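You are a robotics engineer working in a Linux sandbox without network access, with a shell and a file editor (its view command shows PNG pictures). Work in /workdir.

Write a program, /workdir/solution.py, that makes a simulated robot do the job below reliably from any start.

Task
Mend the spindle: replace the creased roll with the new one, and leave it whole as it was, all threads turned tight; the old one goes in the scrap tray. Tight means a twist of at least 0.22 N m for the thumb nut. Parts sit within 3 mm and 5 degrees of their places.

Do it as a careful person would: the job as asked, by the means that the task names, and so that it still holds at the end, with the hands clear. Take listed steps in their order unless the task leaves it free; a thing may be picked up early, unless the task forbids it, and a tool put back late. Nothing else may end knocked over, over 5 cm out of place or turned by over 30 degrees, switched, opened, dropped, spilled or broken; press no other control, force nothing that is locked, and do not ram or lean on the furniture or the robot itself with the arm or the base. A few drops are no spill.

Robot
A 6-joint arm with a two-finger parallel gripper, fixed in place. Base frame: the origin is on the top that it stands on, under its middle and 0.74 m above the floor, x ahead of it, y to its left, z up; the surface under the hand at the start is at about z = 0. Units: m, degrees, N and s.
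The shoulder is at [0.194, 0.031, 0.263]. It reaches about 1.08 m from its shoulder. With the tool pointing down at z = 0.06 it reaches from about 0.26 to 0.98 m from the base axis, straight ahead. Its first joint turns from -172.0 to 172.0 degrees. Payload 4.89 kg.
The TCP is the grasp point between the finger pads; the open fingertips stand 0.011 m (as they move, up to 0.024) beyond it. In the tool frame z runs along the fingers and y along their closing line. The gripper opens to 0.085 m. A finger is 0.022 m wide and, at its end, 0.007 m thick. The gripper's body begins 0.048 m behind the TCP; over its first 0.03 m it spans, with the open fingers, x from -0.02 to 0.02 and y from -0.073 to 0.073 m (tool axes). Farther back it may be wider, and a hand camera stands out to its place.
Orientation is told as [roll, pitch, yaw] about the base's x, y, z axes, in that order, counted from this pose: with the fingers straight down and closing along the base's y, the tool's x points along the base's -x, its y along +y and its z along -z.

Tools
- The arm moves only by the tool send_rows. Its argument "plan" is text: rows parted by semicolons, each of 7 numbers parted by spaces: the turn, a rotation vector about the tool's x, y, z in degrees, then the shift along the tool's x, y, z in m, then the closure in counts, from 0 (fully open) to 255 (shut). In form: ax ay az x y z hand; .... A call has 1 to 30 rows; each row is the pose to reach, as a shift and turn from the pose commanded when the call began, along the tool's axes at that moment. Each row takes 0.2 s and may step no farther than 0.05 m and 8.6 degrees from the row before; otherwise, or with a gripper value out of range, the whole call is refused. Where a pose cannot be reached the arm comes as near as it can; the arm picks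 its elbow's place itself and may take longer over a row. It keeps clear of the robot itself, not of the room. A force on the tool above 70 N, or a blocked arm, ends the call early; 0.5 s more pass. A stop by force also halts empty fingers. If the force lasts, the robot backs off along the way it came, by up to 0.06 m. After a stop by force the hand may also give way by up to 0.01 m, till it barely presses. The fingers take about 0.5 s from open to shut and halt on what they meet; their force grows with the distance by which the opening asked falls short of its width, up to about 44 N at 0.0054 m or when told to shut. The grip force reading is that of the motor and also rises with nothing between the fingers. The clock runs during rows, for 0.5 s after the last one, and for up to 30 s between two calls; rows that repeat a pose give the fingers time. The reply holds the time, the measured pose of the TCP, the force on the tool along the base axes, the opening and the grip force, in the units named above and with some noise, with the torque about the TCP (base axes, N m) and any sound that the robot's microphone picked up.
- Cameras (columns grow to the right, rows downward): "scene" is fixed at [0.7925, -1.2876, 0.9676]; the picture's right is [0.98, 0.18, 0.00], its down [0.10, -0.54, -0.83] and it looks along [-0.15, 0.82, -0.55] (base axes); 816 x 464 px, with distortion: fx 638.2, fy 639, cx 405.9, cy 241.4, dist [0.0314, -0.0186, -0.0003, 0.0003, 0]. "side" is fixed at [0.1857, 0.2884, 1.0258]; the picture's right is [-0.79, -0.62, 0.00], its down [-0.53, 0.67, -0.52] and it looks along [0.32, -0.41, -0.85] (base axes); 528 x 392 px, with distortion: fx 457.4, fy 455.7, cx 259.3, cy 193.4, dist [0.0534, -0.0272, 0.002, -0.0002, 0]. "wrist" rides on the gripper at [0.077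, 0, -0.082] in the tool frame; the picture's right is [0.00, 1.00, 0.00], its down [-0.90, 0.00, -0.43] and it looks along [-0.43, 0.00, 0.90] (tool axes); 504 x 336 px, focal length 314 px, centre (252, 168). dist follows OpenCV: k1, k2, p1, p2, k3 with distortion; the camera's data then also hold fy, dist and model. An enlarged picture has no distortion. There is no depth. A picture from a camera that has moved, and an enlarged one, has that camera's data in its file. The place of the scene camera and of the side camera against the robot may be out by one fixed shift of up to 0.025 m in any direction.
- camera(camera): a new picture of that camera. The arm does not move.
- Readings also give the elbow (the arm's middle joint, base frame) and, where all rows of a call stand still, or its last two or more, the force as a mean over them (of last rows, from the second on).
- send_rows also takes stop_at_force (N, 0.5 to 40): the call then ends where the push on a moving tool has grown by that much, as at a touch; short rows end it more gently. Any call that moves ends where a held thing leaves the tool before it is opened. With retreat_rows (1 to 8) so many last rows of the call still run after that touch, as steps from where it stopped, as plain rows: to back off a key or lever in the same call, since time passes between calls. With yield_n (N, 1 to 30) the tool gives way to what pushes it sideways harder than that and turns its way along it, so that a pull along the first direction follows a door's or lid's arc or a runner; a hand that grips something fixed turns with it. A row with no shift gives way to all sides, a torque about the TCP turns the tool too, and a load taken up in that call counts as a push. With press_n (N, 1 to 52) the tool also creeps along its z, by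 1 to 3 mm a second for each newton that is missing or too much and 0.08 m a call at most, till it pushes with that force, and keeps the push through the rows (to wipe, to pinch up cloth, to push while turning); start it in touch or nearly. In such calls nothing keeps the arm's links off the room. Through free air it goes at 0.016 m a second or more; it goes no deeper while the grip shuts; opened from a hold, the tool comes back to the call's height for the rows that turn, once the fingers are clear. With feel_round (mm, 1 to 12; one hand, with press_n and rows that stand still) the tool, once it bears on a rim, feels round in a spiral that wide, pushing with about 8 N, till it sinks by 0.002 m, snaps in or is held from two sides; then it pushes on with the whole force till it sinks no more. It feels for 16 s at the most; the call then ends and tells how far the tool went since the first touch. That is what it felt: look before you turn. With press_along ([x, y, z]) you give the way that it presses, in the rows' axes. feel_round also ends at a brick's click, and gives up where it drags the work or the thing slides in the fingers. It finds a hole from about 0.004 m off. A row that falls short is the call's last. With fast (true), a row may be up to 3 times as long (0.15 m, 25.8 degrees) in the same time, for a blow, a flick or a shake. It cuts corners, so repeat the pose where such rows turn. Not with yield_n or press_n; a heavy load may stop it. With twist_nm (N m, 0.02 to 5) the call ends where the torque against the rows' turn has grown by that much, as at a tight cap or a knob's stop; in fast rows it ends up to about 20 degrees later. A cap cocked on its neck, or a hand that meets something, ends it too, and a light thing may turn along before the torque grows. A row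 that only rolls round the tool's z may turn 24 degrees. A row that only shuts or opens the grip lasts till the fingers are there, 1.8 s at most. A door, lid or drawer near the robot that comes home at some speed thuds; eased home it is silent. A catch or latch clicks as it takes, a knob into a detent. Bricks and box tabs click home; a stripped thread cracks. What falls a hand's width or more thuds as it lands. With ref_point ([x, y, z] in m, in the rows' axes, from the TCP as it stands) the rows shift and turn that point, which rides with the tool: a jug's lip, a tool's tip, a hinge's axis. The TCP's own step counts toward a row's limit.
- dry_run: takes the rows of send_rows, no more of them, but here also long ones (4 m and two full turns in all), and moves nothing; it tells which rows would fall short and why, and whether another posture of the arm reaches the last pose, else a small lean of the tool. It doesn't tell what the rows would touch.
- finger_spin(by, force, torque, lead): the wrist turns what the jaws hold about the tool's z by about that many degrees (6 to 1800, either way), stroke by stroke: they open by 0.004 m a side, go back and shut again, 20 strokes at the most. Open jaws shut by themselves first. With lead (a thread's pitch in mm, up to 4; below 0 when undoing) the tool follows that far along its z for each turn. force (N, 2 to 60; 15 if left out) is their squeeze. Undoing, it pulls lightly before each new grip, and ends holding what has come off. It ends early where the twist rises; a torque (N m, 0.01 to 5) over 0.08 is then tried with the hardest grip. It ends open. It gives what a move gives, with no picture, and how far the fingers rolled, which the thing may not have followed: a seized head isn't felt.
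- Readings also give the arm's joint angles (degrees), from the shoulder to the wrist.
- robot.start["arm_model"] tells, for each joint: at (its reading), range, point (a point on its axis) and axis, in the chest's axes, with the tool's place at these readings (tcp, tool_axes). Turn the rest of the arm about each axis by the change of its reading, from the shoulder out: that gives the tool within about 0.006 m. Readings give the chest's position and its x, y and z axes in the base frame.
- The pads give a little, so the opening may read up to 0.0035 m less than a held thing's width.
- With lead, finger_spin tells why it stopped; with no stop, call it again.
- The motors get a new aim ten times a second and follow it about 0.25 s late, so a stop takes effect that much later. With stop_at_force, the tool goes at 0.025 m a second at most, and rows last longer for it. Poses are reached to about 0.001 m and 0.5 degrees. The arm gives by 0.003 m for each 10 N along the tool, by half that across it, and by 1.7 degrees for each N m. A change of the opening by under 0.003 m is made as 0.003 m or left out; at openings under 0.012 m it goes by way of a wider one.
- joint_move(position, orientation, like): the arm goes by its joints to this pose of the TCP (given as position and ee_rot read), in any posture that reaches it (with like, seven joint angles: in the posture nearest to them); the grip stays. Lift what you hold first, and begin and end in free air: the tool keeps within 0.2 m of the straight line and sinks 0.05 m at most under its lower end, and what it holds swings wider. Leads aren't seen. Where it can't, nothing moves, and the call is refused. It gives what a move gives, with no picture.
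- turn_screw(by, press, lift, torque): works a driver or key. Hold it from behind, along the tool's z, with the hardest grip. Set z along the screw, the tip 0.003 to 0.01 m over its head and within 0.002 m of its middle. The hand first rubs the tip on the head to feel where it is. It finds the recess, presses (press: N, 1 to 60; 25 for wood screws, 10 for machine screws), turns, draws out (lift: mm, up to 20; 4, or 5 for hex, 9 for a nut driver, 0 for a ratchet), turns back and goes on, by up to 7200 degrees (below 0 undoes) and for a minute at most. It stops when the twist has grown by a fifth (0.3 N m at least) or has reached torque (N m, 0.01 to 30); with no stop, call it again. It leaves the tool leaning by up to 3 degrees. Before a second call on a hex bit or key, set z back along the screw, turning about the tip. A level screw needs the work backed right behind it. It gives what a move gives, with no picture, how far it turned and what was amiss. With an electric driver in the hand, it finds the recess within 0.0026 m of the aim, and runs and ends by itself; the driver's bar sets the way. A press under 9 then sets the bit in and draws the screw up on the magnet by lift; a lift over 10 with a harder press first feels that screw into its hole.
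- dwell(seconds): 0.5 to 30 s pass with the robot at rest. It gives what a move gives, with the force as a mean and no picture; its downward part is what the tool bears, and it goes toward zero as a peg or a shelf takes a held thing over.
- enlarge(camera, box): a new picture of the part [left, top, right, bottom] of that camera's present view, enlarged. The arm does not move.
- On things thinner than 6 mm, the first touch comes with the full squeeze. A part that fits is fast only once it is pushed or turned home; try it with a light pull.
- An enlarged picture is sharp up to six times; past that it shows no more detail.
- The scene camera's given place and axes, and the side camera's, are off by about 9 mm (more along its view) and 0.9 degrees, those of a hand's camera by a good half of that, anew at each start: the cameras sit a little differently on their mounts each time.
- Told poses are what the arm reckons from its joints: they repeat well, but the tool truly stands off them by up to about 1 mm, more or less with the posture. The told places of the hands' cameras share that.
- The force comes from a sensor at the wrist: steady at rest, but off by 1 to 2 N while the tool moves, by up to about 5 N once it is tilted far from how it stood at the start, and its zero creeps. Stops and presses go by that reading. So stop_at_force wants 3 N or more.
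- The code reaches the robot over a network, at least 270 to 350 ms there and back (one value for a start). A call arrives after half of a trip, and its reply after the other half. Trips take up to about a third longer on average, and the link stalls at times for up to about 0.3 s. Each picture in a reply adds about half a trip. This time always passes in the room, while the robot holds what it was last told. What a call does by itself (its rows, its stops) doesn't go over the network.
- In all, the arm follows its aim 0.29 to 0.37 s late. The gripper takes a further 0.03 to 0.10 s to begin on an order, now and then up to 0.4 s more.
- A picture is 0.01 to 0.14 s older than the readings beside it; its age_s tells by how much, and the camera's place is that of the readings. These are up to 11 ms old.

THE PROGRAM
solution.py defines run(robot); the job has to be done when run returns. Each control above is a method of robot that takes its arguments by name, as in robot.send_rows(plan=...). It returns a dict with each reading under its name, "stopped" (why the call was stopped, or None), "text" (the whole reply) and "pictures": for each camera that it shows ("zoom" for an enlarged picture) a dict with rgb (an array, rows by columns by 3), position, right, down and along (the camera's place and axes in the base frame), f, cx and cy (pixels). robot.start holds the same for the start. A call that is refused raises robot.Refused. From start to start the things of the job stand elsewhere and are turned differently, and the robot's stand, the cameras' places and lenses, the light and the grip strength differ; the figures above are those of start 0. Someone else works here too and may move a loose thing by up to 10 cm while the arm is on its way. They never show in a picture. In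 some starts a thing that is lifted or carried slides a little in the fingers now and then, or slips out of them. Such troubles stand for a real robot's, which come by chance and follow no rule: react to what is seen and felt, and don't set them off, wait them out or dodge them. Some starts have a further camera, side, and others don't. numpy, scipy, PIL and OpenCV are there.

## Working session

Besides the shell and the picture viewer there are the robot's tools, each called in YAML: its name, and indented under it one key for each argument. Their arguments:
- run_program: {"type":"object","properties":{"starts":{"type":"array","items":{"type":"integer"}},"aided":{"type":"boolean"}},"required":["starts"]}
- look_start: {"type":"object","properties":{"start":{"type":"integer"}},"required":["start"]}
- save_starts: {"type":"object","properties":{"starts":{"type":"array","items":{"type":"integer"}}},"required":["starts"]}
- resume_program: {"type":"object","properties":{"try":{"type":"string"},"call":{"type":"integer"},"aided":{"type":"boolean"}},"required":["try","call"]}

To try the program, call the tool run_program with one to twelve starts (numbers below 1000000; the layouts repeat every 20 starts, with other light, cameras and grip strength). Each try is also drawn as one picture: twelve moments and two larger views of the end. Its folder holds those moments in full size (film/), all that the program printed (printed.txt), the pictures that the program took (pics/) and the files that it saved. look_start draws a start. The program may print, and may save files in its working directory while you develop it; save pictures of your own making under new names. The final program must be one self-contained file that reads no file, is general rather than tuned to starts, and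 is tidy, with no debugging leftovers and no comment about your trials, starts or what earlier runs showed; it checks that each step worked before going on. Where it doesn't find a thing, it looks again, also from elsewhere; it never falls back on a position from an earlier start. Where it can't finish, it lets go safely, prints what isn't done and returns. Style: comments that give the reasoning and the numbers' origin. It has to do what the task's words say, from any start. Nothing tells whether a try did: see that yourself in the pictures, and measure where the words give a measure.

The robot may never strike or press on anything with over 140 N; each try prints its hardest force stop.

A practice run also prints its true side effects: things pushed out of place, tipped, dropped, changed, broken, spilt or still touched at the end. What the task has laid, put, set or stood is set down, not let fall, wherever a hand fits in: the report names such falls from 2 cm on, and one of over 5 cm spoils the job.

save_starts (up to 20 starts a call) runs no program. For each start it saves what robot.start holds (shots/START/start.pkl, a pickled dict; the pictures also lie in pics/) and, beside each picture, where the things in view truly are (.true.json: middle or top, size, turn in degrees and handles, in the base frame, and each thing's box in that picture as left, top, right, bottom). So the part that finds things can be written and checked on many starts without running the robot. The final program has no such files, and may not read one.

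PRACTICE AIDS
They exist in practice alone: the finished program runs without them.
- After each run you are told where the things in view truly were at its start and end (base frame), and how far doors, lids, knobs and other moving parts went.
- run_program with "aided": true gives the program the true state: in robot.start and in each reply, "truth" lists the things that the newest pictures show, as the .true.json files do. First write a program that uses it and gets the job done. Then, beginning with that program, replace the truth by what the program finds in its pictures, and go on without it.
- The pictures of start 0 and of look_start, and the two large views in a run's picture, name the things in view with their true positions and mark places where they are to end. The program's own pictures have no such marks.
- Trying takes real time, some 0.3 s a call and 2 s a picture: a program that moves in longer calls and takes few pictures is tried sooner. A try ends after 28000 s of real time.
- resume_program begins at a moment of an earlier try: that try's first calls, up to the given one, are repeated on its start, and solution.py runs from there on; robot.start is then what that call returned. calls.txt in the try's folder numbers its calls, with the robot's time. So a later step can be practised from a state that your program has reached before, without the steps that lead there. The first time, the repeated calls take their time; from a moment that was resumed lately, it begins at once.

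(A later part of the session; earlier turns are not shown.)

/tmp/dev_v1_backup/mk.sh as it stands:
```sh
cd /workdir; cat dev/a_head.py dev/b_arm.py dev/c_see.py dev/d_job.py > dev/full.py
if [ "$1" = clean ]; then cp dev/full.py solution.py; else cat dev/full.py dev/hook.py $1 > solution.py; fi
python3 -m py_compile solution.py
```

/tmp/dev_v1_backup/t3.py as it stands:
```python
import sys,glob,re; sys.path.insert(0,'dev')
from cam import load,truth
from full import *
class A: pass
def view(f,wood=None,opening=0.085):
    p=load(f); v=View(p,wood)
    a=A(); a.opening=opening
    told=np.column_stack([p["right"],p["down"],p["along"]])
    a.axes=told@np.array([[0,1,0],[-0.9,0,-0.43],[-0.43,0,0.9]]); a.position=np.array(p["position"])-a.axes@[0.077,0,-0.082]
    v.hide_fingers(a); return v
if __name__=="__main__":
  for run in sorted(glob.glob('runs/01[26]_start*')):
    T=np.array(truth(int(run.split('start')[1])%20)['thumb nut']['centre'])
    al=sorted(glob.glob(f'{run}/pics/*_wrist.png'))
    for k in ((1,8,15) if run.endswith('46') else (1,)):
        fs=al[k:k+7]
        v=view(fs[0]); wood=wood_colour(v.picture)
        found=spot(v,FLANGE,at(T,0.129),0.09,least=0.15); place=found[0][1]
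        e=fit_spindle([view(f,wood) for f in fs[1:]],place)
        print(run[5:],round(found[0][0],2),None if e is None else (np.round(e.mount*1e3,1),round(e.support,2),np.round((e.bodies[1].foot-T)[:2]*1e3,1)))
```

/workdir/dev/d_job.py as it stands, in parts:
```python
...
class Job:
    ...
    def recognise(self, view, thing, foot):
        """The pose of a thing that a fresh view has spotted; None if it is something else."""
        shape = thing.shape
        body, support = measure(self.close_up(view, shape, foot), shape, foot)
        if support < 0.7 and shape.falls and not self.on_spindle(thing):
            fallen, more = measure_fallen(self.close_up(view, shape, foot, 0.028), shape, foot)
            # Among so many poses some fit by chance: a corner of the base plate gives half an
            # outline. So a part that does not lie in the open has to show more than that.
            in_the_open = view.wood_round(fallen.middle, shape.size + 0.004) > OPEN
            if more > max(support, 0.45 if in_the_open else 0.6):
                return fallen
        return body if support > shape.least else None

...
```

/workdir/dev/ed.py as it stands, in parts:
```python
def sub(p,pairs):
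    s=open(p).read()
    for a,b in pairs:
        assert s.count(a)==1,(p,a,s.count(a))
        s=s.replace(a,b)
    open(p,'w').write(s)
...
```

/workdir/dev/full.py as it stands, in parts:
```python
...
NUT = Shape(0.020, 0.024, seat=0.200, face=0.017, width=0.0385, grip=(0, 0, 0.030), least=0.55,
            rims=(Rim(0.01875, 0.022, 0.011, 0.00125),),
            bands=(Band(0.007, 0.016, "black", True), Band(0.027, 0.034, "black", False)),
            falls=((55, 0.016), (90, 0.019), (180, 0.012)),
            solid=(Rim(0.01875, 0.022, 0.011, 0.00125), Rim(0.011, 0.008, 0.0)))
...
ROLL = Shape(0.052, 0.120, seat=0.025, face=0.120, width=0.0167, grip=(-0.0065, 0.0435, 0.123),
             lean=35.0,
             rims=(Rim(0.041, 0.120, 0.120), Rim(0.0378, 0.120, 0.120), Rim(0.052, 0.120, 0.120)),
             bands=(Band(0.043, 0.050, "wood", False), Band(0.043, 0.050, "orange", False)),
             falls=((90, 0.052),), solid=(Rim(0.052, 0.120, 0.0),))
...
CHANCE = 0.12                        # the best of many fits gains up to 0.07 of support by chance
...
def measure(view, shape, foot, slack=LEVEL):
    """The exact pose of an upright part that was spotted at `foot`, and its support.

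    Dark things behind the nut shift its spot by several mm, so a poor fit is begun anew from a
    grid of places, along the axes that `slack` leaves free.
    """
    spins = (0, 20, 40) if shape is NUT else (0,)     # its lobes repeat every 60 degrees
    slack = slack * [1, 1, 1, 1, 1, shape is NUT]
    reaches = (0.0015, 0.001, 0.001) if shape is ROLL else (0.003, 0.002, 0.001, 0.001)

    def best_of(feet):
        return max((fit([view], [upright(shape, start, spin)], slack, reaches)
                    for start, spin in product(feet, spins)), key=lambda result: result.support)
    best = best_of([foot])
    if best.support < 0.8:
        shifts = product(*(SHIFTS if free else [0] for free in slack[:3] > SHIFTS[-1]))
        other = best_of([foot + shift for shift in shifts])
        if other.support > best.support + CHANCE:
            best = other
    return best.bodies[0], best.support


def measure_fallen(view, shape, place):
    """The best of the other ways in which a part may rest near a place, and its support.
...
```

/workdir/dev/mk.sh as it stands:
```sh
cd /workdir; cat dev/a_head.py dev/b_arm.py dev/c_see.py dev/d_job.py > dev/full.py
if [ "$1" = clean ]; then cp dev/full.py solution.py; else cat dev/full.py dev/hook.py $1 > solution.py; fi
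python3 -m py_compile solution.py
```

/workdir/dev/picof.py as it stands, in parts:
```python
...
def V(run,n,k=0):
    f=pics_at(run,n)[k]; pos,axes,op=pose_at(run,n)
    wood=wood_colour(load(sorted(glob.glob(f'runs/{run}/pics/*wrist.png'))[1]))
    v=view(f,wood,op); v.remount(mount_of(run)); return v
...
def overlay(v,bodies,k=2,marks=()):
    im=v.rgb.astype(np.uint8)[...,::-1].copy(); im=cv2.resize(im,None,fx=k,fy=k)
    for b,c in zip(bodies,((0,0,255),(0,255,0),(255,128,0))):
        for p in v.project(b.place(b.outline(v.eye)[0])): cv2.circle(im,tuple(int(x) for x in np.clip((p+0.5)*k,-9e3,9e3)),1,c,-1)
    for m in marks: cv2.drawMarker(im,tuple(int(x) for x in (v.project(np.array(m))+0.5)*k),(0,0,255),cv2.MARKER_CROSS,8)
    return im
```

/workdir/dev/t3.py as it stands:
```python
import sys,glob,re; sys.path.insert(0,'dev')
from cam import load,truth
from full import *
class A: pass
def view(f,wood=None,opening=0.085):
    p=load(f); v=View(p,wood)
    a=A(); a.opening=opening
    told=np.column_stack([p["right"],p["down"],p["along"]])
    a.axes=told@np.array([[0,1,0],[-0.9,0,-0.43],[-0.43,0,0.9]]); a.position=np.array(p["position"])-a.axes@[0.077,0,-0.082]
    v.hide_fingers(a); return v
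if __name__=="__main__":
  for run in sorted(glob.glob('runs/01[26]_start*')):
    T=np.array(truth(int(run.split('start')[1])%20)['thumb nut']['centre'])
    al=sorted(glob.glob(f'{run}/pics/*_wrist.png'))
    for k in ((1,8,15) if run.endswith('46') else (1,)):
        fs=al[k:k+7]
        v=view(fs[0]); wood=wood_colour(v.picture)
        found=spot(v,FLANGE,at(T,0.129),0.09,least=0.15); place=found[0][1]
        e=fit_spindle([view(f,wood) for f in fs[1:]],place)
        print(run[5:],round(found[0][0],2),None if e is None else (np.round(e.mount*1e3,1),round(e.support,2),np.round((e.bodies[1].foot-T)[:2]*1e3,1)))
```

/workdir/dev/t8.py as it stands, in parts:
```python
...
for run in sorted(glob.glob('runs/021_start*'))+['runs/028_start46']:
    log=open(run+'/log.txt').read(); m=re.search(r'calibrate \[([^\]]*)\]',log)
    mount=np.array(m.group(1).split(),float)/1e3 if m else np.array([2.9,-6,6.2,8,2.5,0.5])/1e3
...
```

```bash
cd /workdir && dev/L 050_start126 | head -40; cat > dev/t30.py <<'E'
import sys; sys.path.insert(0,'/workdir/dev')
from picof import *
run='050_start126'
v=V(run,131)
foot=np.array([0.666,-0.419,0])
b,s=measure(v,ROLL,foot); print(b.foot,s)
for sl in ([0.02,0.02,0.001,0,0,0],[0.02,0.02,0.0003,0,0,0],[0.02,0.02,0.0001,0,0,0],[0.02,0.02,0.001,0.01,0.01,0]):
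    b2,s=measure(v,ROLL,foot,np.array(sl)); print(sl,b2.foot,b2.tilt,s)
fb,s=measure_fallen(v,ROLL,foot); print(fb.middle,fb.tilt,s)
cv2.imwrite('m.png',overlay(v,[b,fb]))
E
python3 dev/t30.py
```

```text
[14] calibrate [-4.7 -8.3 -0.5 -0.7  2.1 -3.2] [ 0.59373447 -0.18449006  0.        ] err [-0.3 -0.5  0. ] tilt 0 yaw -45.0
[20] survey tray [ 0.938 -0.204  0.004] 84.0 true [ 0.947 -0.209  0.004] roll err [-2.3 -2.1  0. ] tilt 0 yaw -77.0
[20] take_nut thumb nut
[20] pick thumb nut
[22] roomiest thumb nut [ 0.594 -0.184  0.23 ] yaw -17 lean 0 crowd 1.17
[27] recognise thumb nut at [ 0.596 -0.184  0.2  ] sup [1.0] tilt 0 head 0 err [-0.6 -0.4  0. ] tilt 0 yaw -45.0
[27] sight thumb nut ok
[31] check_hold hold [ 0.7  0.1 29.5] lean -0.5 True sup 0.83 err [-1.1  0.   0.6] tilt 0 yaw -45.0
[35] STOP it has come off its thread and is still held
[35] park thumb nut
[37] roomiest thumb nut [ 0.505 -0.385  0.03 ] yaw -17 lean -0 crowd 0.06
[38] still_bare True
[39] HEARD ['heard: thud']
[39] STOP stopped in row 25: the held thing left the tool; the commanded pose is now the measured one
[39] SLID thumb nut [-0.2 -0.3 19.8  1. ] -> [ 57.6  19.8  90.7 179. ] z 0.013 t 282.2 held since 125.8
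[39] EXC in park Lost()
[39] recover thumb nut
[43] sight thumb nut NONE
[43] find thumb nut
[46] recognise thumb nut at [ 0.454 -0.346  0.   ] sup [0.8] tilt 0 head 0 err [-1.9  3.2 -1. ] tilt 179 yaw 153.0
[46] confirm thumb nut 
[49] recognise thumb nut at [ 0.453 -0.346  0.   ] sup [1.0] tilt 0 head 0 err [-3.1  4.3 -1. ] tilt 179 yaw 153.0
[49] pick brake sleeve
[51] roomiest brake sleeve [ 0.594 -0.184  0.206] yaw -17 lean 0 crowd 3.21
[56] recognise brake sleeve at [ 0.593 -0.184  0.176] sup [0.54] tilt 0 head 0 err [-0.4 -0.4  0. ] tilt 0 yaw -45.0
[56] sight brake sleeve ok
[60] check_hold hold [-0.3 -0.1 30.2] lean 0.6 True sup 0.67 err [-0.4 -0.4 -0.4] tilt 0 yaw -45.0
[60] park brake sleeve
[62] roomiest brake sleeve [ 0.543 -0.364  0.03 ] yaw -17 lean 1 crowd 0.03
[63] still_bare True
[67] check_hold hold [-0.1 -0.6 30.1] lean 0.3 True sup 0.89 err [ -49.8 -180.6 -154.2] tilt 0 yaw -45.0
[68] lower (0.0, 0.022) -> -0.0004 hold [-0.1 -0.6 30.1] lean 0.3 None sup 0.89 err [ -50.  -181.1 -176.4] tilt 0 yaw -45.0
[72] recognise brake sleeve at [ 0.545 -0.365  0.   ] sup [0.95] tilt 0 head 0 err [ -49.2 -180.4 -176. ] tilt 0 yaw -45.0
[72] sight brake sleeve ok
[72] pick upper flange
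[74] roomiest upper flange [ 0.594 -0.184  0.179] yaw -17 lean 0 crowd 3.33
[79] recognise upper flange at [ 0.594 -0.184  0.129] sup [0.75] tilt 0 head 0 err [-0.3 -0.5 -0.5] tilt 0 yaw -45.0
[79] sight upper flange ok
[86] check_hold hold [ 0.4  0.1 50. ] lean 0.2 True sup 0.67 err [-0.6 -0.8 -0.7] tilt 0 yaw -45.0
[86] park upper flange
[ 0.66675624 -0.41914772  0.        ] 0.6592592592592592
[0.02, 0.02, 0.001, 0, 0, 0] [ 0.66734268 -0.41960493 -0.00072473] 0.0 0.9518518518518518
[0.02, 0.02, 0.0003, 0, 0, 0] [ 0.66731456 -0.41958003 -0.00069196] 0.0 0.9592592592592593
[0.02, 0.02, 0.0001, 0, 0, 0] [ 6.67094964e-01 -4.19396921e-01 -4.38750023e-04] 0.0 0.9555555555555556
[0.02, 0.02, 0.001, 0.01, 0.01, 0] [ 6.66943266e-01 -4.19238430e-01 -6.03156673e-04] 0.17001273859052984 0.9592592592592593
[ 0.70724881 -0.48648111  0.07164962] 108.42104250731055 0.359375
```

```bash
cd /workdir && grep -H "recognise" runs/0*/log.txt | grep -v "brake sleeve" | grep -v NONE | grep -vE "\] tilt [0-2] yaw" | sed 's/runs\///; s/\/log.txt//' | cut -c1-170 | tail -40; ls -d runs/*/pics | wc -l; ls -d runs/*/pics | head -30
```

```text
025_start46:[66] recognise thumb nut at [ 0.495 -0.375  0.   ] sup [0.61] tilt 0 head 0 
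025_start46:[74] recognise thumb nut at [ 0.493 -0.377  0.   ] sup [0.34, 0.78] tilt 180 head -172 
025_start46:[98] recognise thumb nut at [ 0.302 -0.227  0.   ] sup [0.2, 0.53] tilt 95 head -125 err [ 0.3 -0.5 -0.6] tilt 90 yaw 143.0
027_start46:[93] recognise new roll at [ 0.889 -0.175  0.   ] sup [0.05, 0.51] tilt 90 head -9 err [3.011e+02 2.503e+02 2.000e-01] tilt 90 yaw -83.0
028_start46:[16] recognise new roll at [ 0.61 -0.43  0.  ] sup [0.13, 0.54] tilt 89 head 6 err [ 1.8  1.  -1.7] tilt 90 yaw -83.0
028_start46:[45] recognise new roll at [ 0.376 -0.165  0.   ] sup [0.95] tilt 0 head 0 err [0.3 0.2 0. ] tilt 180 yaw -52.0
028_start46:[51] recognise new roll at [ 0.375 -0.163  0.   ] sup [0.9] tilt 0 head 0 err [-0.4  0.8  0. ] tilt 180 yaw -52.0
028_start46:[72] recognise new roll at [ 0.383 -0.18   0.   ] sup [0.89] tilt 0 head 0 err [-0.3  0.6  0. ] tilt 180 yaw -46.0
037_start78:[290] recognise thumb nut at [ 0.644 -0.122  0.   ] sup [0.26, 0.6] tilt 45 head -17 err [-0.1  0.3 -0.3] tilt 47 yaw -48.0
037_start78:[294] recognise thumb nut at [ 0.642 -0.122  0.   ] sup [0.28, 0.68] tilt 45 head -17 err [ 0.1  0.3 -0.1] tilt 47 yaw -48.0
037_start78:[311] recognise thumb nut at [ 0.679 -0.067  0.   ] sup [0.88] tilt 0 head 0 err [-1.3  2.5 -1. ] tilt 177 yaw -78.0
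037_start78:[335] recognise thumb nut at [ 0.47  -0.333  0.   ] sup [0.77] tilt 0 head 0 err [-3.   1.6  0. ] tilt 180 yaw -86.0
037_start78:[344] recognise thumb nut at [ 0.473 -0.332  0.   ] sup [0.36, 0.91] tilt 180 head 86 err [-0.3  0.2  0.3] tilt 180 yaw -86.0
037_start78:[349] recognise thumb nut at [ 0.471 -0.332  0.   ] sup [0.96] tilt 0 head 0 err [-2.9  1.8 -0. ] tilt 180 yaw -86.0
037_start78:[358] recognise thumb nut at [ 0.473 -0.331  0.   ] sup [0.37, 0.9] tilt 180 head 69 err [-0.4  0.1  0.4] tilt 180 yaw -86.0
037_start78:[363] recognise thumb nut at [ 0.471 -0.333  0.   ] sup [0.9] tilt 0 head 0 err [-2.9  1.6 -0. ] tilt 180 yaw -86.0
037_start78:[372] recognise thumb nut at [ 0.474 -0.333  0.   ] sup [0.33, 0.91] tilt 179 head 91 err [-0.1  0.2  0.6] tilt 180 yaw -86.0
037_start78:[377] recognise thumb nut at [ 0.471 -0.334  0.   ] sup [0.83] tilt 0 head 0 err [-2.5  1.9  0. ] tilt 180 yaw -86.0
037_start78:[386] recognise thumb nut at [ 0.473 -0.333  0.   ] sup [0.36, 0.91] tilt 180 head 77 err [-0.3  0.2  0.3] tilt 180 yaw -86.0
038_start78:[304] recognise thumb nut at [ 0.573 -0.329  0.   ] sup [0.9] tilt 0 head 0 err [-2.4  1.8 -0. ] tilt 180 yaw 2.0
038_start78:[313] recognise thumb nut at [ 0.572 -0.33   0.   ] sup [0.37, 0.81] tilt 179 head 148 err [-0.2  0.5  1.4] tilt 180 yaw 2.0
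038_start78:[345] recognise thumb nut at [ 0.561 -0.36   0.   ] sup [0.27, 0.59] tilt 90 head -35 err [ 0.5  0.7 -0.7] tilt 90 yaw 55.0
038_start78:[349] recognise thumb nut at [ 0.556 -0.357  0.   ] sup [0.31, 0.61] tilt 90 head -35 err [ 0.5  0.2 -0.8] tilt 90 yaw 55.0
039_start78:[271] recognise thumb nut at [ 0.651 -0.366  0.   ] sup [0.83] tilt 0 head 0 err [-5.   2.6 -1. ] tilt 179 yaw 179.0
039_start78:[280] recognise thumb nut at [ 0.652 -0.366  0.   ] sup [0.33, 0.79] tilt 179 head 122 err [-0.5  0.3 -0.1] tilt 179 yaw 179.0
039_start78:[311] recognise thumb nut at [ 0.473 -0.331  0.   ] sup [0.21, 0.7] tilt 86 head 167 err [-0.6 -0.1 -1. ] tilt 90 yaw 78.0
039_start78:[315] recognise thumb nut at [ 0.472 -0.33   0.   ] sup [0.22, 0.68] tilt 86 head 167 err [-0.6 -0.1 -1.1] tilt 90 yaw 78.0
050_start126:[46] recognise thumb nut at [ 0.454 -0.346  0.   ] sup [0.8] tilt 0 head 0 err [-1.9  3.2 -1. ] tilt 179 yaw 153.0
050_start126:[49] recognise thumb nut at [ 0.453 -0.346  0.   ] sup [1.0] tilt 0 head 0 err [-3.1  4.3 -1. ] tilt 179 yaw 153.0
2
runs/002_start0/pics
runs/050_start126/pics
```

```bash
cd /workdir && cat dev/ed.py && python3 - <<'E'
import sys; sys.path.insert(0,'dev')
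from ed import *
sub(C,[('''    slack = slack * [1, 1, 1, 1, 1, shape is NUT]
''','''    slack = slack * [1, 1, 1, 1, 1, shape is NUT]
    if shape is ROLL:       # its wide face is seen at a slant, where the arm's 1 mm error shows
        slack[2] = max(slack[2], 0.0003)
''')])
sub(J,[('''            if more > max(support, 0.45 if in_the_open else 0.6):''','''            if more > max(support + CHANCE, 0.45 if in_the_open else 0.6):''')])
E
sh dev/mk.sh; python3 dev/t30.py | head -1; grep -n "foot\[2\]" dev/d_job.py
```

```text
def sub(p,pairs):
    s=open(p).read()
    for a,b in pairs:
        assert s.count(a)==1,(p,a,s.count(a))
        s=s.replace(a,b)
    open(p,'w').write(s)
def between(p,a,b,new):
    s=open(p).read(); i=s.index(a); j=s.index(b,i); open(p,'w').write(s[:i]+new+s[j:])
A,B,C,J='dev/a_head.py','dev/b_arm.py','dev/c_see.py','dev/d_job.py'
[ 0.66731456 -0.41958003 -0.00069196] 0.9592592592592593
197:        return found + [(thing.foot, thing.shape.radius, thing.foot[2] + thing.shape.height)
202:        return apart(thing.foot, self.axis) < 0.035 and thing.foot[2] > 0
434:        z = thing.foot[2] + thing.shape.grip[2] + 0.06
501:        if apart(foot, self.axis) < 0.035 and foot[2] < ROD_TOP and arm.feel(ROD_TOP + over, 20):
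502:            arm.feel(foot[2] + over, 5)     # it sticks on the rod, so it goes back to where it was
514:        over = arm.position[2] - self.held_body().foot[2]
517:        if abs(self.held_body().foot[2] - z) > SEATED:
519:        return self.held_body().foot[2] - z
725:            arm.feel(arm.position[2] - self.held_body().foot[2], 5)
```

run_program:
  starts: [126,136,137,138,139,140,141,142,143,144,145,146]
  aided: true

```text
start 126: the program ran to its end; ended at 490 s after 166 calls; force stops 0; side effects: none; picture: runs/051_start126/film.png
truly, at the start (base frame, m): lower flange middle [0.594, -0.184, 0.041], turned -45.0 degrees; new roll middle [0.668, -0.419, 0.06], turned -77.0 degrees; upper flange middle [0.594, -0.184, 0.153], turned -45.0 degrees; brake sleeve middle [0.594, -0.184, 0.188], turned -45.0 degrees; thumb nut middle [0.594, -0.184, 0.212], turned -45.0 degrees; creased roll middle [0.594, -0.184, 0.085], turned -45.0 degrees; film scrap top [0.947, -0.209, 0.004], turned -9.0 degrees; film spindle leaflet middle [0.554, 0.22, 0.133], turned -62.0 degrees
truly, at the end (base frame, m): lower flange middle [0.594, -0.184, 0.041], turned -46.0 degrees; new roll middle [0.797, -0.284, 0.052], turned -12.0 degrees; upper flange middle [0.774, -0.074, 0.024], turned -44.0 degrees; brake sleeve middle [0.445, -0.304, 0.012], turned -45.0 degrees; thumb nut middle [0.505, -0.384, 0.012], turned -43.0 degrees; creased roll middle [0.954, -0.211, 0.064], turned -121.0 degrees; film scrap top [0.947, -0.209, 0.004], turned -9.0 degrees; scrap tray middle [0.947, -0.209, 0.018], turned -9.0 degrees
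Stopped: the arm has no room at a place of the new roll. Not done: put on the new roll; put on the upper flange; put on the brake sleeve; screw the thumb nut tight.

start 136: the program ran to its end; ended at 835 s after 250 calls; force stops 0; side effects: none; picture: runs/051_start136/film.png
truly, at the start (base frame, m): lower flange middle [0.523, -0.113, 0.041], turned -45.0 degrees; new roll middle [0.639, -0.388, 0.06], turned -17.0 degrees; upper flange middle [0.523, -0.113, 0.153], turned -45.0 degrees; brake sleeve middle [0.523, -0.113, 0.188], turned -45.0 degrees; thumb nut middle [0.523, -0.113, 0.212], turned -45.0 degrees; creased roll middle [0.523, -0.113, 0.085], turned -45.0 degrees; film scrap top [0.752, -0.179, 0.004], turned -58.0 degrees; film spindle leaflet middle [0.55, 0.155, 0.133], turned -50.0 degrees
truly, at the end (base frame, m): lower flange middle [0.523, -0.113, 0.04], turned -45.0 degrees; new roll middle [0.523, -0.114, 0.085], turned 51.0 degrees; upper flange middle [0.523, -0.113, 0.152], turned -45.0 degrees; brake sleeve middle [0.523, -0.113, 0.188], turned -46.0 degrees; thumb nut middle [0.523, -0.113, 0.212], turned -102.0 degrees; creased roll middle [0.755, -0.177, 0.064], turned -66.0 degrees; film scrap top [0.752, -0.179, 0.004], turned -58.0 degrees; film spindle leaflet middle [0.55, 0.155, 0.133], turned -50.0 degrees; scrap tray middle [0.752, -0.179, 0.018], turned -58.0 degrees
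The spindle is mended; the thumb nut took 0.37 N m.

start 137: the program ran to its end; ended at 831 s after 241 calls; force stops 0; side effects: none; picture: runs/051_start137/film.png
truly, at the start (base frame, m): lower flange middle [0.453, -0.255, 0.041], turned -45.0 degrees; new roll middle [0.58, -0.523, 0.06], turned 91.0 degrees; upper flange middle [0.453, -0.255, 0.153], turned -45.0 degrees; brake sleeve middle [0.453, -0.255, 0.188], turned -45.0 degrees; thumb nut middle [0.453, -0.255, 0.212], turned -45.0 degrees; creased roll middle [0.453, -0.255, 0.085], turned -45.0 degrees; film scrap top [0.781, -0.302, 0.004], turned -32.0 degrees; film spindle leaflet middle [0.314, 0.146, 0.133], turned -56.0 degrees
truly, at the end (base frame, m): lower flange middle [0.452, -0.255, 0.04], turned -45.0 degrees; new roll middle [0.451, -0.255, 0.085], turned 161.0 degrees; upper flange middle [0.452, -0.255, 0.152], turned -45.0 degrees; brake sleeve middle [0.452, -0.255, 0.188], turned -45.0 degrees; thumb nut middle [0.453, -0.255, 0.212], turned -89.0 degrees; creased roll middle [0.785, -0.302, 0.064], turned -138.0 degrees
The spindle is mended; the thumb nut took 0.36 N m.

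start 138: the program ran to its end; ended at 822 s after 251 calls; force stops 0; side effects: none; picture: runs/051_start138/film.png
truly, at the start (base frame, m): lower flange middle [0.523, -0.113, 0.041], turned -45.0 degrees; new roll middle [0.704, -0.155, 0.06], turned 129.0 degrees; upper flange middle [0.523, -0.113, 0.153], turned -45.0 degrees; brake sleeve middle [0.523, -0.113, 0.188], turned -45.0 degrees; thumb nut middle [0.523, -0.113, 0.212], turned -45.0 degrees; creased roll middle [0.523, -0.113, 0.085], turned -45.0 degrees; film scrap top [0.865, -0.29, 0.004], turned -55.0 degrees
truly, at the end (base frame, m): lower flange middle [0.523, -0.113, 0.04], turned -46.0 degrees; new roll middle [0.523, -0.113, 0.085], turned 138.0 degrees; upper flange middle [0.523, -0.114, 0.152], turned -46.0 degrees; brake sleeve middle [0.524, -0.113, 0.188], turned -46.0 degrees; thumb nut middle [0.523, -0.113, 0.212], turned -98.0 degrees; creased roll middle [0.871, -0.293, 0.064], turned -93.0 degrees; film scrap top [0.865, -0.29, 0.004], turned -55.0 degrees
The spindle is mended; the thumb nut took 0.45 N m.

start 139: the program ran to its end; ended at 1095 s after 324 calls; force stops 0; side effects: none; picture: runs/051_start139/film.png
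truly, at the start (base frame, m): lower flange middle [0.559, -0.219, 0.041], turned -45.0 degrees; new roll middle [0.605, -0.432, 0.06], turned -71.0 degrees; upper flange middle [0.559, -0.219, 0.153], turned -45.0 degrees; brake sleeve middle [0.559, -0.219, 0.188], turned -45.0 degrees; thumb nut middle [0.559, -0.219, 0.212], turned -45.0 degrees; creased roll middle [0.559, -0.219, 0.085], turned -45.0 degrees; film scrap top [0.838, -0.408, 0.004], turned -40.0 degrees; film spindle leaflet middle [0.428, 0.192, 0.133], turned -47.0 degrees
truly, at the end (base frame, m): lower flange middle [0.559, -0.219, 0.04], turned -38.0 degrees; new roll middle [0.558, -0.219, 0.085], turned -3.0 degrees; upper flange middle [0.559, -0.219, 0.152], turned -40.0 degrees; brake sleeve middle [0.559, -0.22, 0.188], turned -45.0 degrees; thumb nut middle [0.559, -0.219, 0.212], turned -138.0 degrees; creased roll middle [0.839, -0.41, 0.064], turned -103.0 degrees; film scrap top [0.838, -0.407, 0.004], turned -40.0 degrees
The spindle is mended; the thumb nut took 0.49 N m.

start 140: the program ran to its end; ended at 851 s after 259 calls; force stops 0; side effects: none; picture: runs/051_start140/film.png
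truly, at the start (base frame, m): lower flange middle [0.559, -0.148, 0.041], turned -45.0 degrees; new roll middle [0.65, -0.363, 0.06], turned 77.0 degrees; upper flange middle [0.559, -0.148, 0.153], turned -45.0 degrees; brake sleeve middle [0.559, -0.148, 0.188], turned -45.0 degrees; thumb nut middle [0.559, -0.148, 0.212], turned -45.0 degrees; creased roll middle [0.559, -0.148, 0.085], turned -45.0 degrees; film scrap top [0.885, -0.216, 0.004], turned -26.0 degrees
truly, at the end (base frame, m): lower flange middle [0.559, -0.149, 0.04], turned -46.0 degrees; new roll middle [0.56, -0.149, 0.085], turned 137.0 degrees; upper flange middle [0.559, -0.149, 0.152], turned -50.0 degrees; brake sleeve middle [0.559, -0.149, 0.188], turned -45.0 degrees; thumb nut middle [0.559, -0.148, 0.212], turned -85.0 degrees; creased roll middle [0.891, -0.211, 0.064], turned -93.0 degrees; film scrap top [0.885, -0.215, 0.004], turned -26.0 degrees; film spindle leaflet middle [0.583, 0.167, 0.133], turned -39.0 degrees
The spindle is mended; the thumb nut took 0.37 N m.

start 141: the program ran to its end; ended at 964 s after 474 calls; force stops 0; side effects: none; picture: runs/051_start141/film.png
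truly, at the start (base frame, m): lower flange middle [0.523, -0.113, 0.041], turned -45.0 degrees; new roll middle [0.592, -0.314, 0.06], turned -142.0 degrees; upper flange middle [0.523, -0.113, 0.153], turned -45.0 degrees; brake sleeve middle [0.523, -0.113, 0.188], turned -45.0 degrees; thumb nut middle [0.523, -0.113, 0.212], turned -45.0 degrees; creased roll middle [0.523, -0.113, 0.085], turned -45.0 degrees; film scrap top [0.802, -0.133, 0.004], turned -44.0 degrees
truly, at the end (base frame, m): lower flange middle [0.523, -0.114, 0.041], turned -45.0 degrees; new roll middle [0.522, -0.114, 0.085], turned -71.0 degrees; upper flange middle [0.523, -0.113, 0.153], turned -50.0 degrees; brake sleeve middle [0.572, -0.195, 0.013], turned 174.0 degrees; thumb nut middle [0.444, -0.303, 0.012], turned -58.0 degrees; creased roll middle [0.809, -0.133, 0.064], turned -161.0 degrees; film scrap top [0.802, -0.133, 0.004], turned -44.0 degrees; film spindle leaflet middle [0.423, 0.248, 0.133], turned -43.0 degrees
Stopped: the brake sleeve was not found on the table. Not done: put on the brake sleeve; screw the thumb nut tight.

start 142: the program ran to its end; ended at 1195 s after 414 calls; force stops 0; side effects: none; picture: runs/051_start142/film.png
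truly, at the start (base frame, m): lower flange middle [0.453, -0.255, 0.041], turned -45.0 degrees; new roll middle [0.508, -0.471, 0.06], turned -22.0 degrees; upper flange middle [0.453, -0.255, 0.153], turned -45.0 degrees; brake sleeve middle [0.453, -0.255, 0.188], turned -45.0 degrees; thumb nut middle [0.453, -0.255, 0.212], turned -45.0 degrees; creased roll middle [0.453, -0.255, 0.085], turned -45.0 degrees; film scrap top [0.747, -0.431, 0.004], turned -26.0 degrees
truly, at the end (base frame, m): lower flange middle [0.452, -0.255, 0.04], turned -46.0 degrees; new roll middle [0.451, -0.256, 0.085], turned 48.0 degrees; upper flange middle [0.452, -0.255, 0.152], turned -45.0 degrees; brake sleeve middle [0.453, -0.254, 0.188], turned -90.0 degrees; thumb nut middle [0.453, -0.255, 0.212], turned -122.0 degrees; creased roll middle [0.752, -0.434, 0.064], turned -116.0 degrees; film scrap top [0.747, -0.431, 0.004], turned -26.0 degrees; film spindle leaflet middle [0.516, 0.051, 0.133], turned -43.0 degrees
The spindle is mended; the thumb nut took 0.37 N m.

start 143: the program ran to its end; ended at 848 s after 244 calls; force stops 0; side effects: none; picture: runs/051_start143/film.png
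truly, at the start (base frame, m): lower flange middle [0.488, -0.219, 0.041], turned -45.0 degrees; new roll middle [0.574, -0.416, 0.06], turned 110.0 degrees; upper flange middle [0.488, -0.219, 0.153], turned -45.0 degrees; brake sleeve middle [0.488, -0.219, 0.188], turned -45.0 degrees; thumb nut middle [0.488, -0.219, 0.212], turned -45.0 degrees; creased roll middle [0.488, -0.219, 0.085], turned -45.0 degrees; film scrap top [0.786, -0.466, 0.004], turned -45.0 degrees
truly, at the end (base frame, m): lower flange middle [0.488, -0.22, 0.04], turned -47.0 degrees; new roll middle [0.487, -0.22, 0.085], turned 169.0 degrees; upper flange middle [0.488, -0.22, 0.152], turned -43.0 degrees; brake sleeve middle [0.488, -0.22, 0.188], turned -44.0 degrees; thumb nut middle [0.488, -0.219, 0.212], turned -80.0 degrees; creased roll middle [0.788, -0.467, 0.064], turned -123.0 degrees; film scrap top [0.786, -0.466, 0.004], turned -45.0 degrees
The spindle is mended; the thumb nut took 0.39 N m.

start 144: the program ran to its end; ended at 838 s after 242 calls; force stops 0; side effects: none; picture: runs/051_start144/film.png
truly, at the start (base frame, m): lower flange middle [0.559, -0.219, 0.041], turned -45.0 degrees; new roll middle [0.642, -0.38, 0.06], turned -71.0 degrees; upper flange middle [0.559, -0.219, 0.153], turned -45.0 degrees; brake sleeve middle [0.559, -0.219, 0.188], turned -45.0 degrees; thumb nut middle [0.559, -0.219, 0.212], turned -45.0 degrees; creased roll middle [0.559, -0.219, 0.085], turned -45.0 degrees; film scrap top [0.915, -0.218, 0.004], turned -29.0 degrees
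truly, at the end (base frame, m): lower flange middle [0.559, -0.22, 0.04], turned -45.0 degrees; new roll middle [0.559, -0.22, 0.085], turned -33.0 degrees; upper flange middle [0.559, -0.219, 0.152], turned -44.0 degrees; brake sleeve middle [0.558, -0.219, 0.188], turned -44.0 degrees; thumb nut middle [0.559, -0.219, 0.212], turned -89.0 degrees; creased roll middle [0.918, -0.214, 0.064], turned -117.0 degrees
The spindle is mended; the thumb nut took 0.35 N m.

start 145: the program ran to its end; ended at 842 s after 245 calls; force stops 0; side effects: none; picture: runs/051_start145/film.png
truly, at the start (base frame, m): lower flange middle [0.219, 0.417, 0.041], turned 45.0 degrees; new roll middle [0.275, 0.575, 0.06], turned 156.0 degrees; upper flange middle [0.219, 0.417, 0.153], turned 45.0 degrees; brake sleeve middle [0.219, 0.417, 0.188], turned 45.0 degrees; thumb nut middle [0.219, 0.417, 0.212], turned 45.0 degrees; creased roll middle [0.219, 0.417, 0.085], turned 45.0 degrees; film scrap top [0.388, 0.749, 0.004], turned 41.0 degrees
truly, at the end (base frame, m): lower flange middle [0.219, 0.417, 0.04], turned 44.0 degrees; new roll middle [0.219, 0.417, 0.085], turned 126.0 degrees; upper flange middle [0.219, 0.418, 0.152], turned 46.0 degrees; brake sleeve middle [0.219, 0.417, 0.188], turned 46.0 degrees; thumb nut middle [0.219, 0.417, 0.212], turned 2.0 degrees; creased roll middle [0.39, 0.754, 0.064], turned -55.0 degrees; film scrap top [0.388, 0.749, 0.004], turned 41.0 degrees
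The spindle is mended; the thumb nut took 0.36 N m.

start 146: the program ran to its end; ended at 841 s after 239 calls; force stops 0; side effects: none; picture: runs/051_start146/film.png
truly, at the start (base frame, m): lower flange middle [0.594, -0.184, 0.041], turned -45.0 degrees; new roll middle [0.668, -0.419, 0.06], turned -77.0 degrees; upper flange middle [0.594, -0.184, 0.153], turned -45.0 degrees; brake sleeve middle [0.594, -0.184, 0.188], turned -45.0 degrees; thumb nut middle [0.594, -0.184, 0.212], turned -45.0 degrees; creased roll middle [0.594, -0.184, 0.085], turned -45.0 degrees; film scrap top [0.947, -0.209, 0.004], turned -9.0 degrees
truly, at the end (base frame, m): lower flange middle [0.594, -0.183, 0.04], turned -43.0 degrees; new roll middle [0.594, -0.183, 0.085], turned -16.0 degrees; upper flange middle [0.594, -0.184, 0.152], turned -45.0 degrees; brake sleeve middle [0.593, -0.184, 0.188], turned -45.0 degrees; thumb nut middle [0.594, -0.184, 0.212], turned -81.0 degrees; creased roll middle [0.954, -0.206, 0.064], turned -119.0 degrees; film scrap top [0.947, -0.209, 0.004], turned -9.0 degrees
The spindle is mended; the thumb nut took 0.36 N m.
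```

```bash
cd /workdir && sh dev/mk.sh clean; dev/L 051_start126 | tail -26; echo ======; dev/L 051_start141 | grep -n -E "HEARD|SLID|EXC|MOVED" ; dev/L 051_start141 | grep "recognise brake" | sed -n 3,22p
```

```text
[118] find new roll
[121] recognise new roll at [ 0.667 -0.42   0.   ] sup [0.97] tilt 0 head 0 err [-1.1 -0.8 -0.4] tilt 0 yaw -77.0
[123] roomiest new roll [ 0.674 -0.376  0.123] yaw -17 lean 35 crowd 0.00
[127] recognise new roll at [ 0.667 -0.42   0.   ] sup [0.95] tilt 0 head 0 err [-0.8 -0.6 -0.5] tilt 0 yaw -77.0
[127] sight new roll ok
[132] check_hold hold [ 65.4 -43.4 103.7] lean 35.3 True sup 0.79 err [-0.6 -0.2 -0.5] tilt 0 yaw -77.0
[132] stack new roll
[134] roomiest new roll [ 0.56  -0.157  0.147] yaw 42 lean 35 crowd 2.63
[135] STOP stopped in row 6: the held thing left the tool; the commanded pose is now the measured one
[135] EXC in stack Lost()
[135] recover new roll
[137] seated new roll False
[137] pick new roll
[137] find new roll
[141] recognise new roll at [ 0.782 -0.304  0.   ] sup [0.09, 0.91] tilt 90 head -102 err [-0.3 -2.5 -0.1] tilt 90 yaw -12.0
[141] confirm new roll 
[145] recognise new roll at [ 0.797 -0.287  0.   ] sup [0.13, 0.46] NONE
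[149] recognise new roll at [ 0.78  -0.306  0.   ] sup [0.11, 0.31] NONE
[157] recognise new roll at [ 0.797 -0.286  0.   ] sup [0.06, 0.66] tilt 90 head -102 err [-0.8 -2.5  0.3] tilt 90 yaw -12.0
[157] confirm new roll 
[161] recognise new roll at [ 0.796 -0.287  0.   ] sup [0.13, 0.87] tilt 90 head 78 err [-0.6 -1.1 -0.4] tilt 90 yaw -12.0
[161] fetch new roll 
[165] EXC in roomiest Unfinished('the arm has no room at a place of the new roll')
[165] EXC in roomiest Unfinished('the arm has no room at a place of the new roll')
[165] EXC in fetch Unfinished('the arm has no room at a place of the new roll')
[165] EXC in pick Unfinished('the arm has no room at a place of the new roll')
======
50:[117] SLID creased roll [ 31.1 -43.3  54.6   1. ] -> [ 31.6 -43.6  58.6   1. ] z 0.065 t 432.6 held since 415.3
92:[195] HEARD ['heard: thud']
94:[195] EXC in stack Lost()
114:[241] HEARD ['heard: thud']
116:[241] EXC in stack Lost()
204:[473] EXC in find Unfinished('the brake sleeve was not found on the table')
205:[473] EXC in pick Unfinished('the brake sleeve was not found on the table')
[180] recognise brake sleeve at [ 0.601 -0.472  0.   ] sup [0.95] tilt 0 head 0 err [-0.2  0.9  0. ] tilt 0 yaw -45.0
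[188] recognise brake sleeve at [ 0.603 -0.472  0.   ] sup [0.97] tilt 0 head 0 err [0.5 0.7 0. ] tilt 0 yaw -45.0
[205] recognise brake sleeve at [ 0.431 -0.62   0.   ] sup [0.04, 0.26] NONE
[207] recognise brake sleeve at [ 0.452 -0.641  0.   ] sup [0.02, 0.27] NONE
[211] recognise brake sleeve at [ 0.697 -0.133  0.   ] sup [0.14, 0.37] NONE
[213] recognise brake sleeve at [ 0.719 -0.156  0.   ] sup [0.09, 0.39] NONE
[215] recognise brake sleeve at [ 0.632 -0.08   0.   ] sup [0.09, 0.24] NONE
[219] recognise brake sleeve at [ 0.261 -0.448  0.   ] sup [0.03, 0.27] NONE
[222] recognise brake sleeve at [ 0.742 -0.249  0.   ] sup [0.94] tilt 0 head 0 err [-0.7  0.5  0. ] tilt 180 yaw 169.0
[225] recognise brake sleeve at [ 0.742 -0.25   0.   ] sup [0.97] tilt 0 head 0 err [-0.5  0.7  0. ] tilt 180 yaw 169.0
[233] recognise brake sleeve at [ 0.742 -0.249  0.   ] sup [0.97] tilt 0 head 0 err [-0.3  0.6  0. ] tilt 180 yaw 169.0
[247] recognise brake sleeve at [ 0.701 -0.132  0.   ] sup [0.12, 0.4] NONE
[249] recognise brake sleeve at [ 0.812 -0.237  0.   ] sup [0.09, 0.39] NONE
[251] recognise brake sleeve at [ 0.747 -0.188  0.   ] sup [0.16, 0.22] NONE
[255] recognise brake sleeve at [ 0.812 -0.237  0.   ] sup [0.09, 0.39] NONE
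[257] recognise brake sleeve at [ 0.702 -0.134  0.   ] sup [0.11, 0.43] NONE
[259] recognise brake sleeve at [ 0.75 -0.19  0.  ] sup [0.11, 0.26] NONE
[265] recognise brake sleeve at [ 0.7   -0.134  0.   ] sup [0.13, 0.44] NONE
[267] recognise brake sleeve at [ 0.753 -0.064  0.   ] sup [0.1, 0.28] NONE
[269] recognise brake sleeve at [ 0.756 -0.194  0.   ] sup [0.08, 0.32] NONE
```

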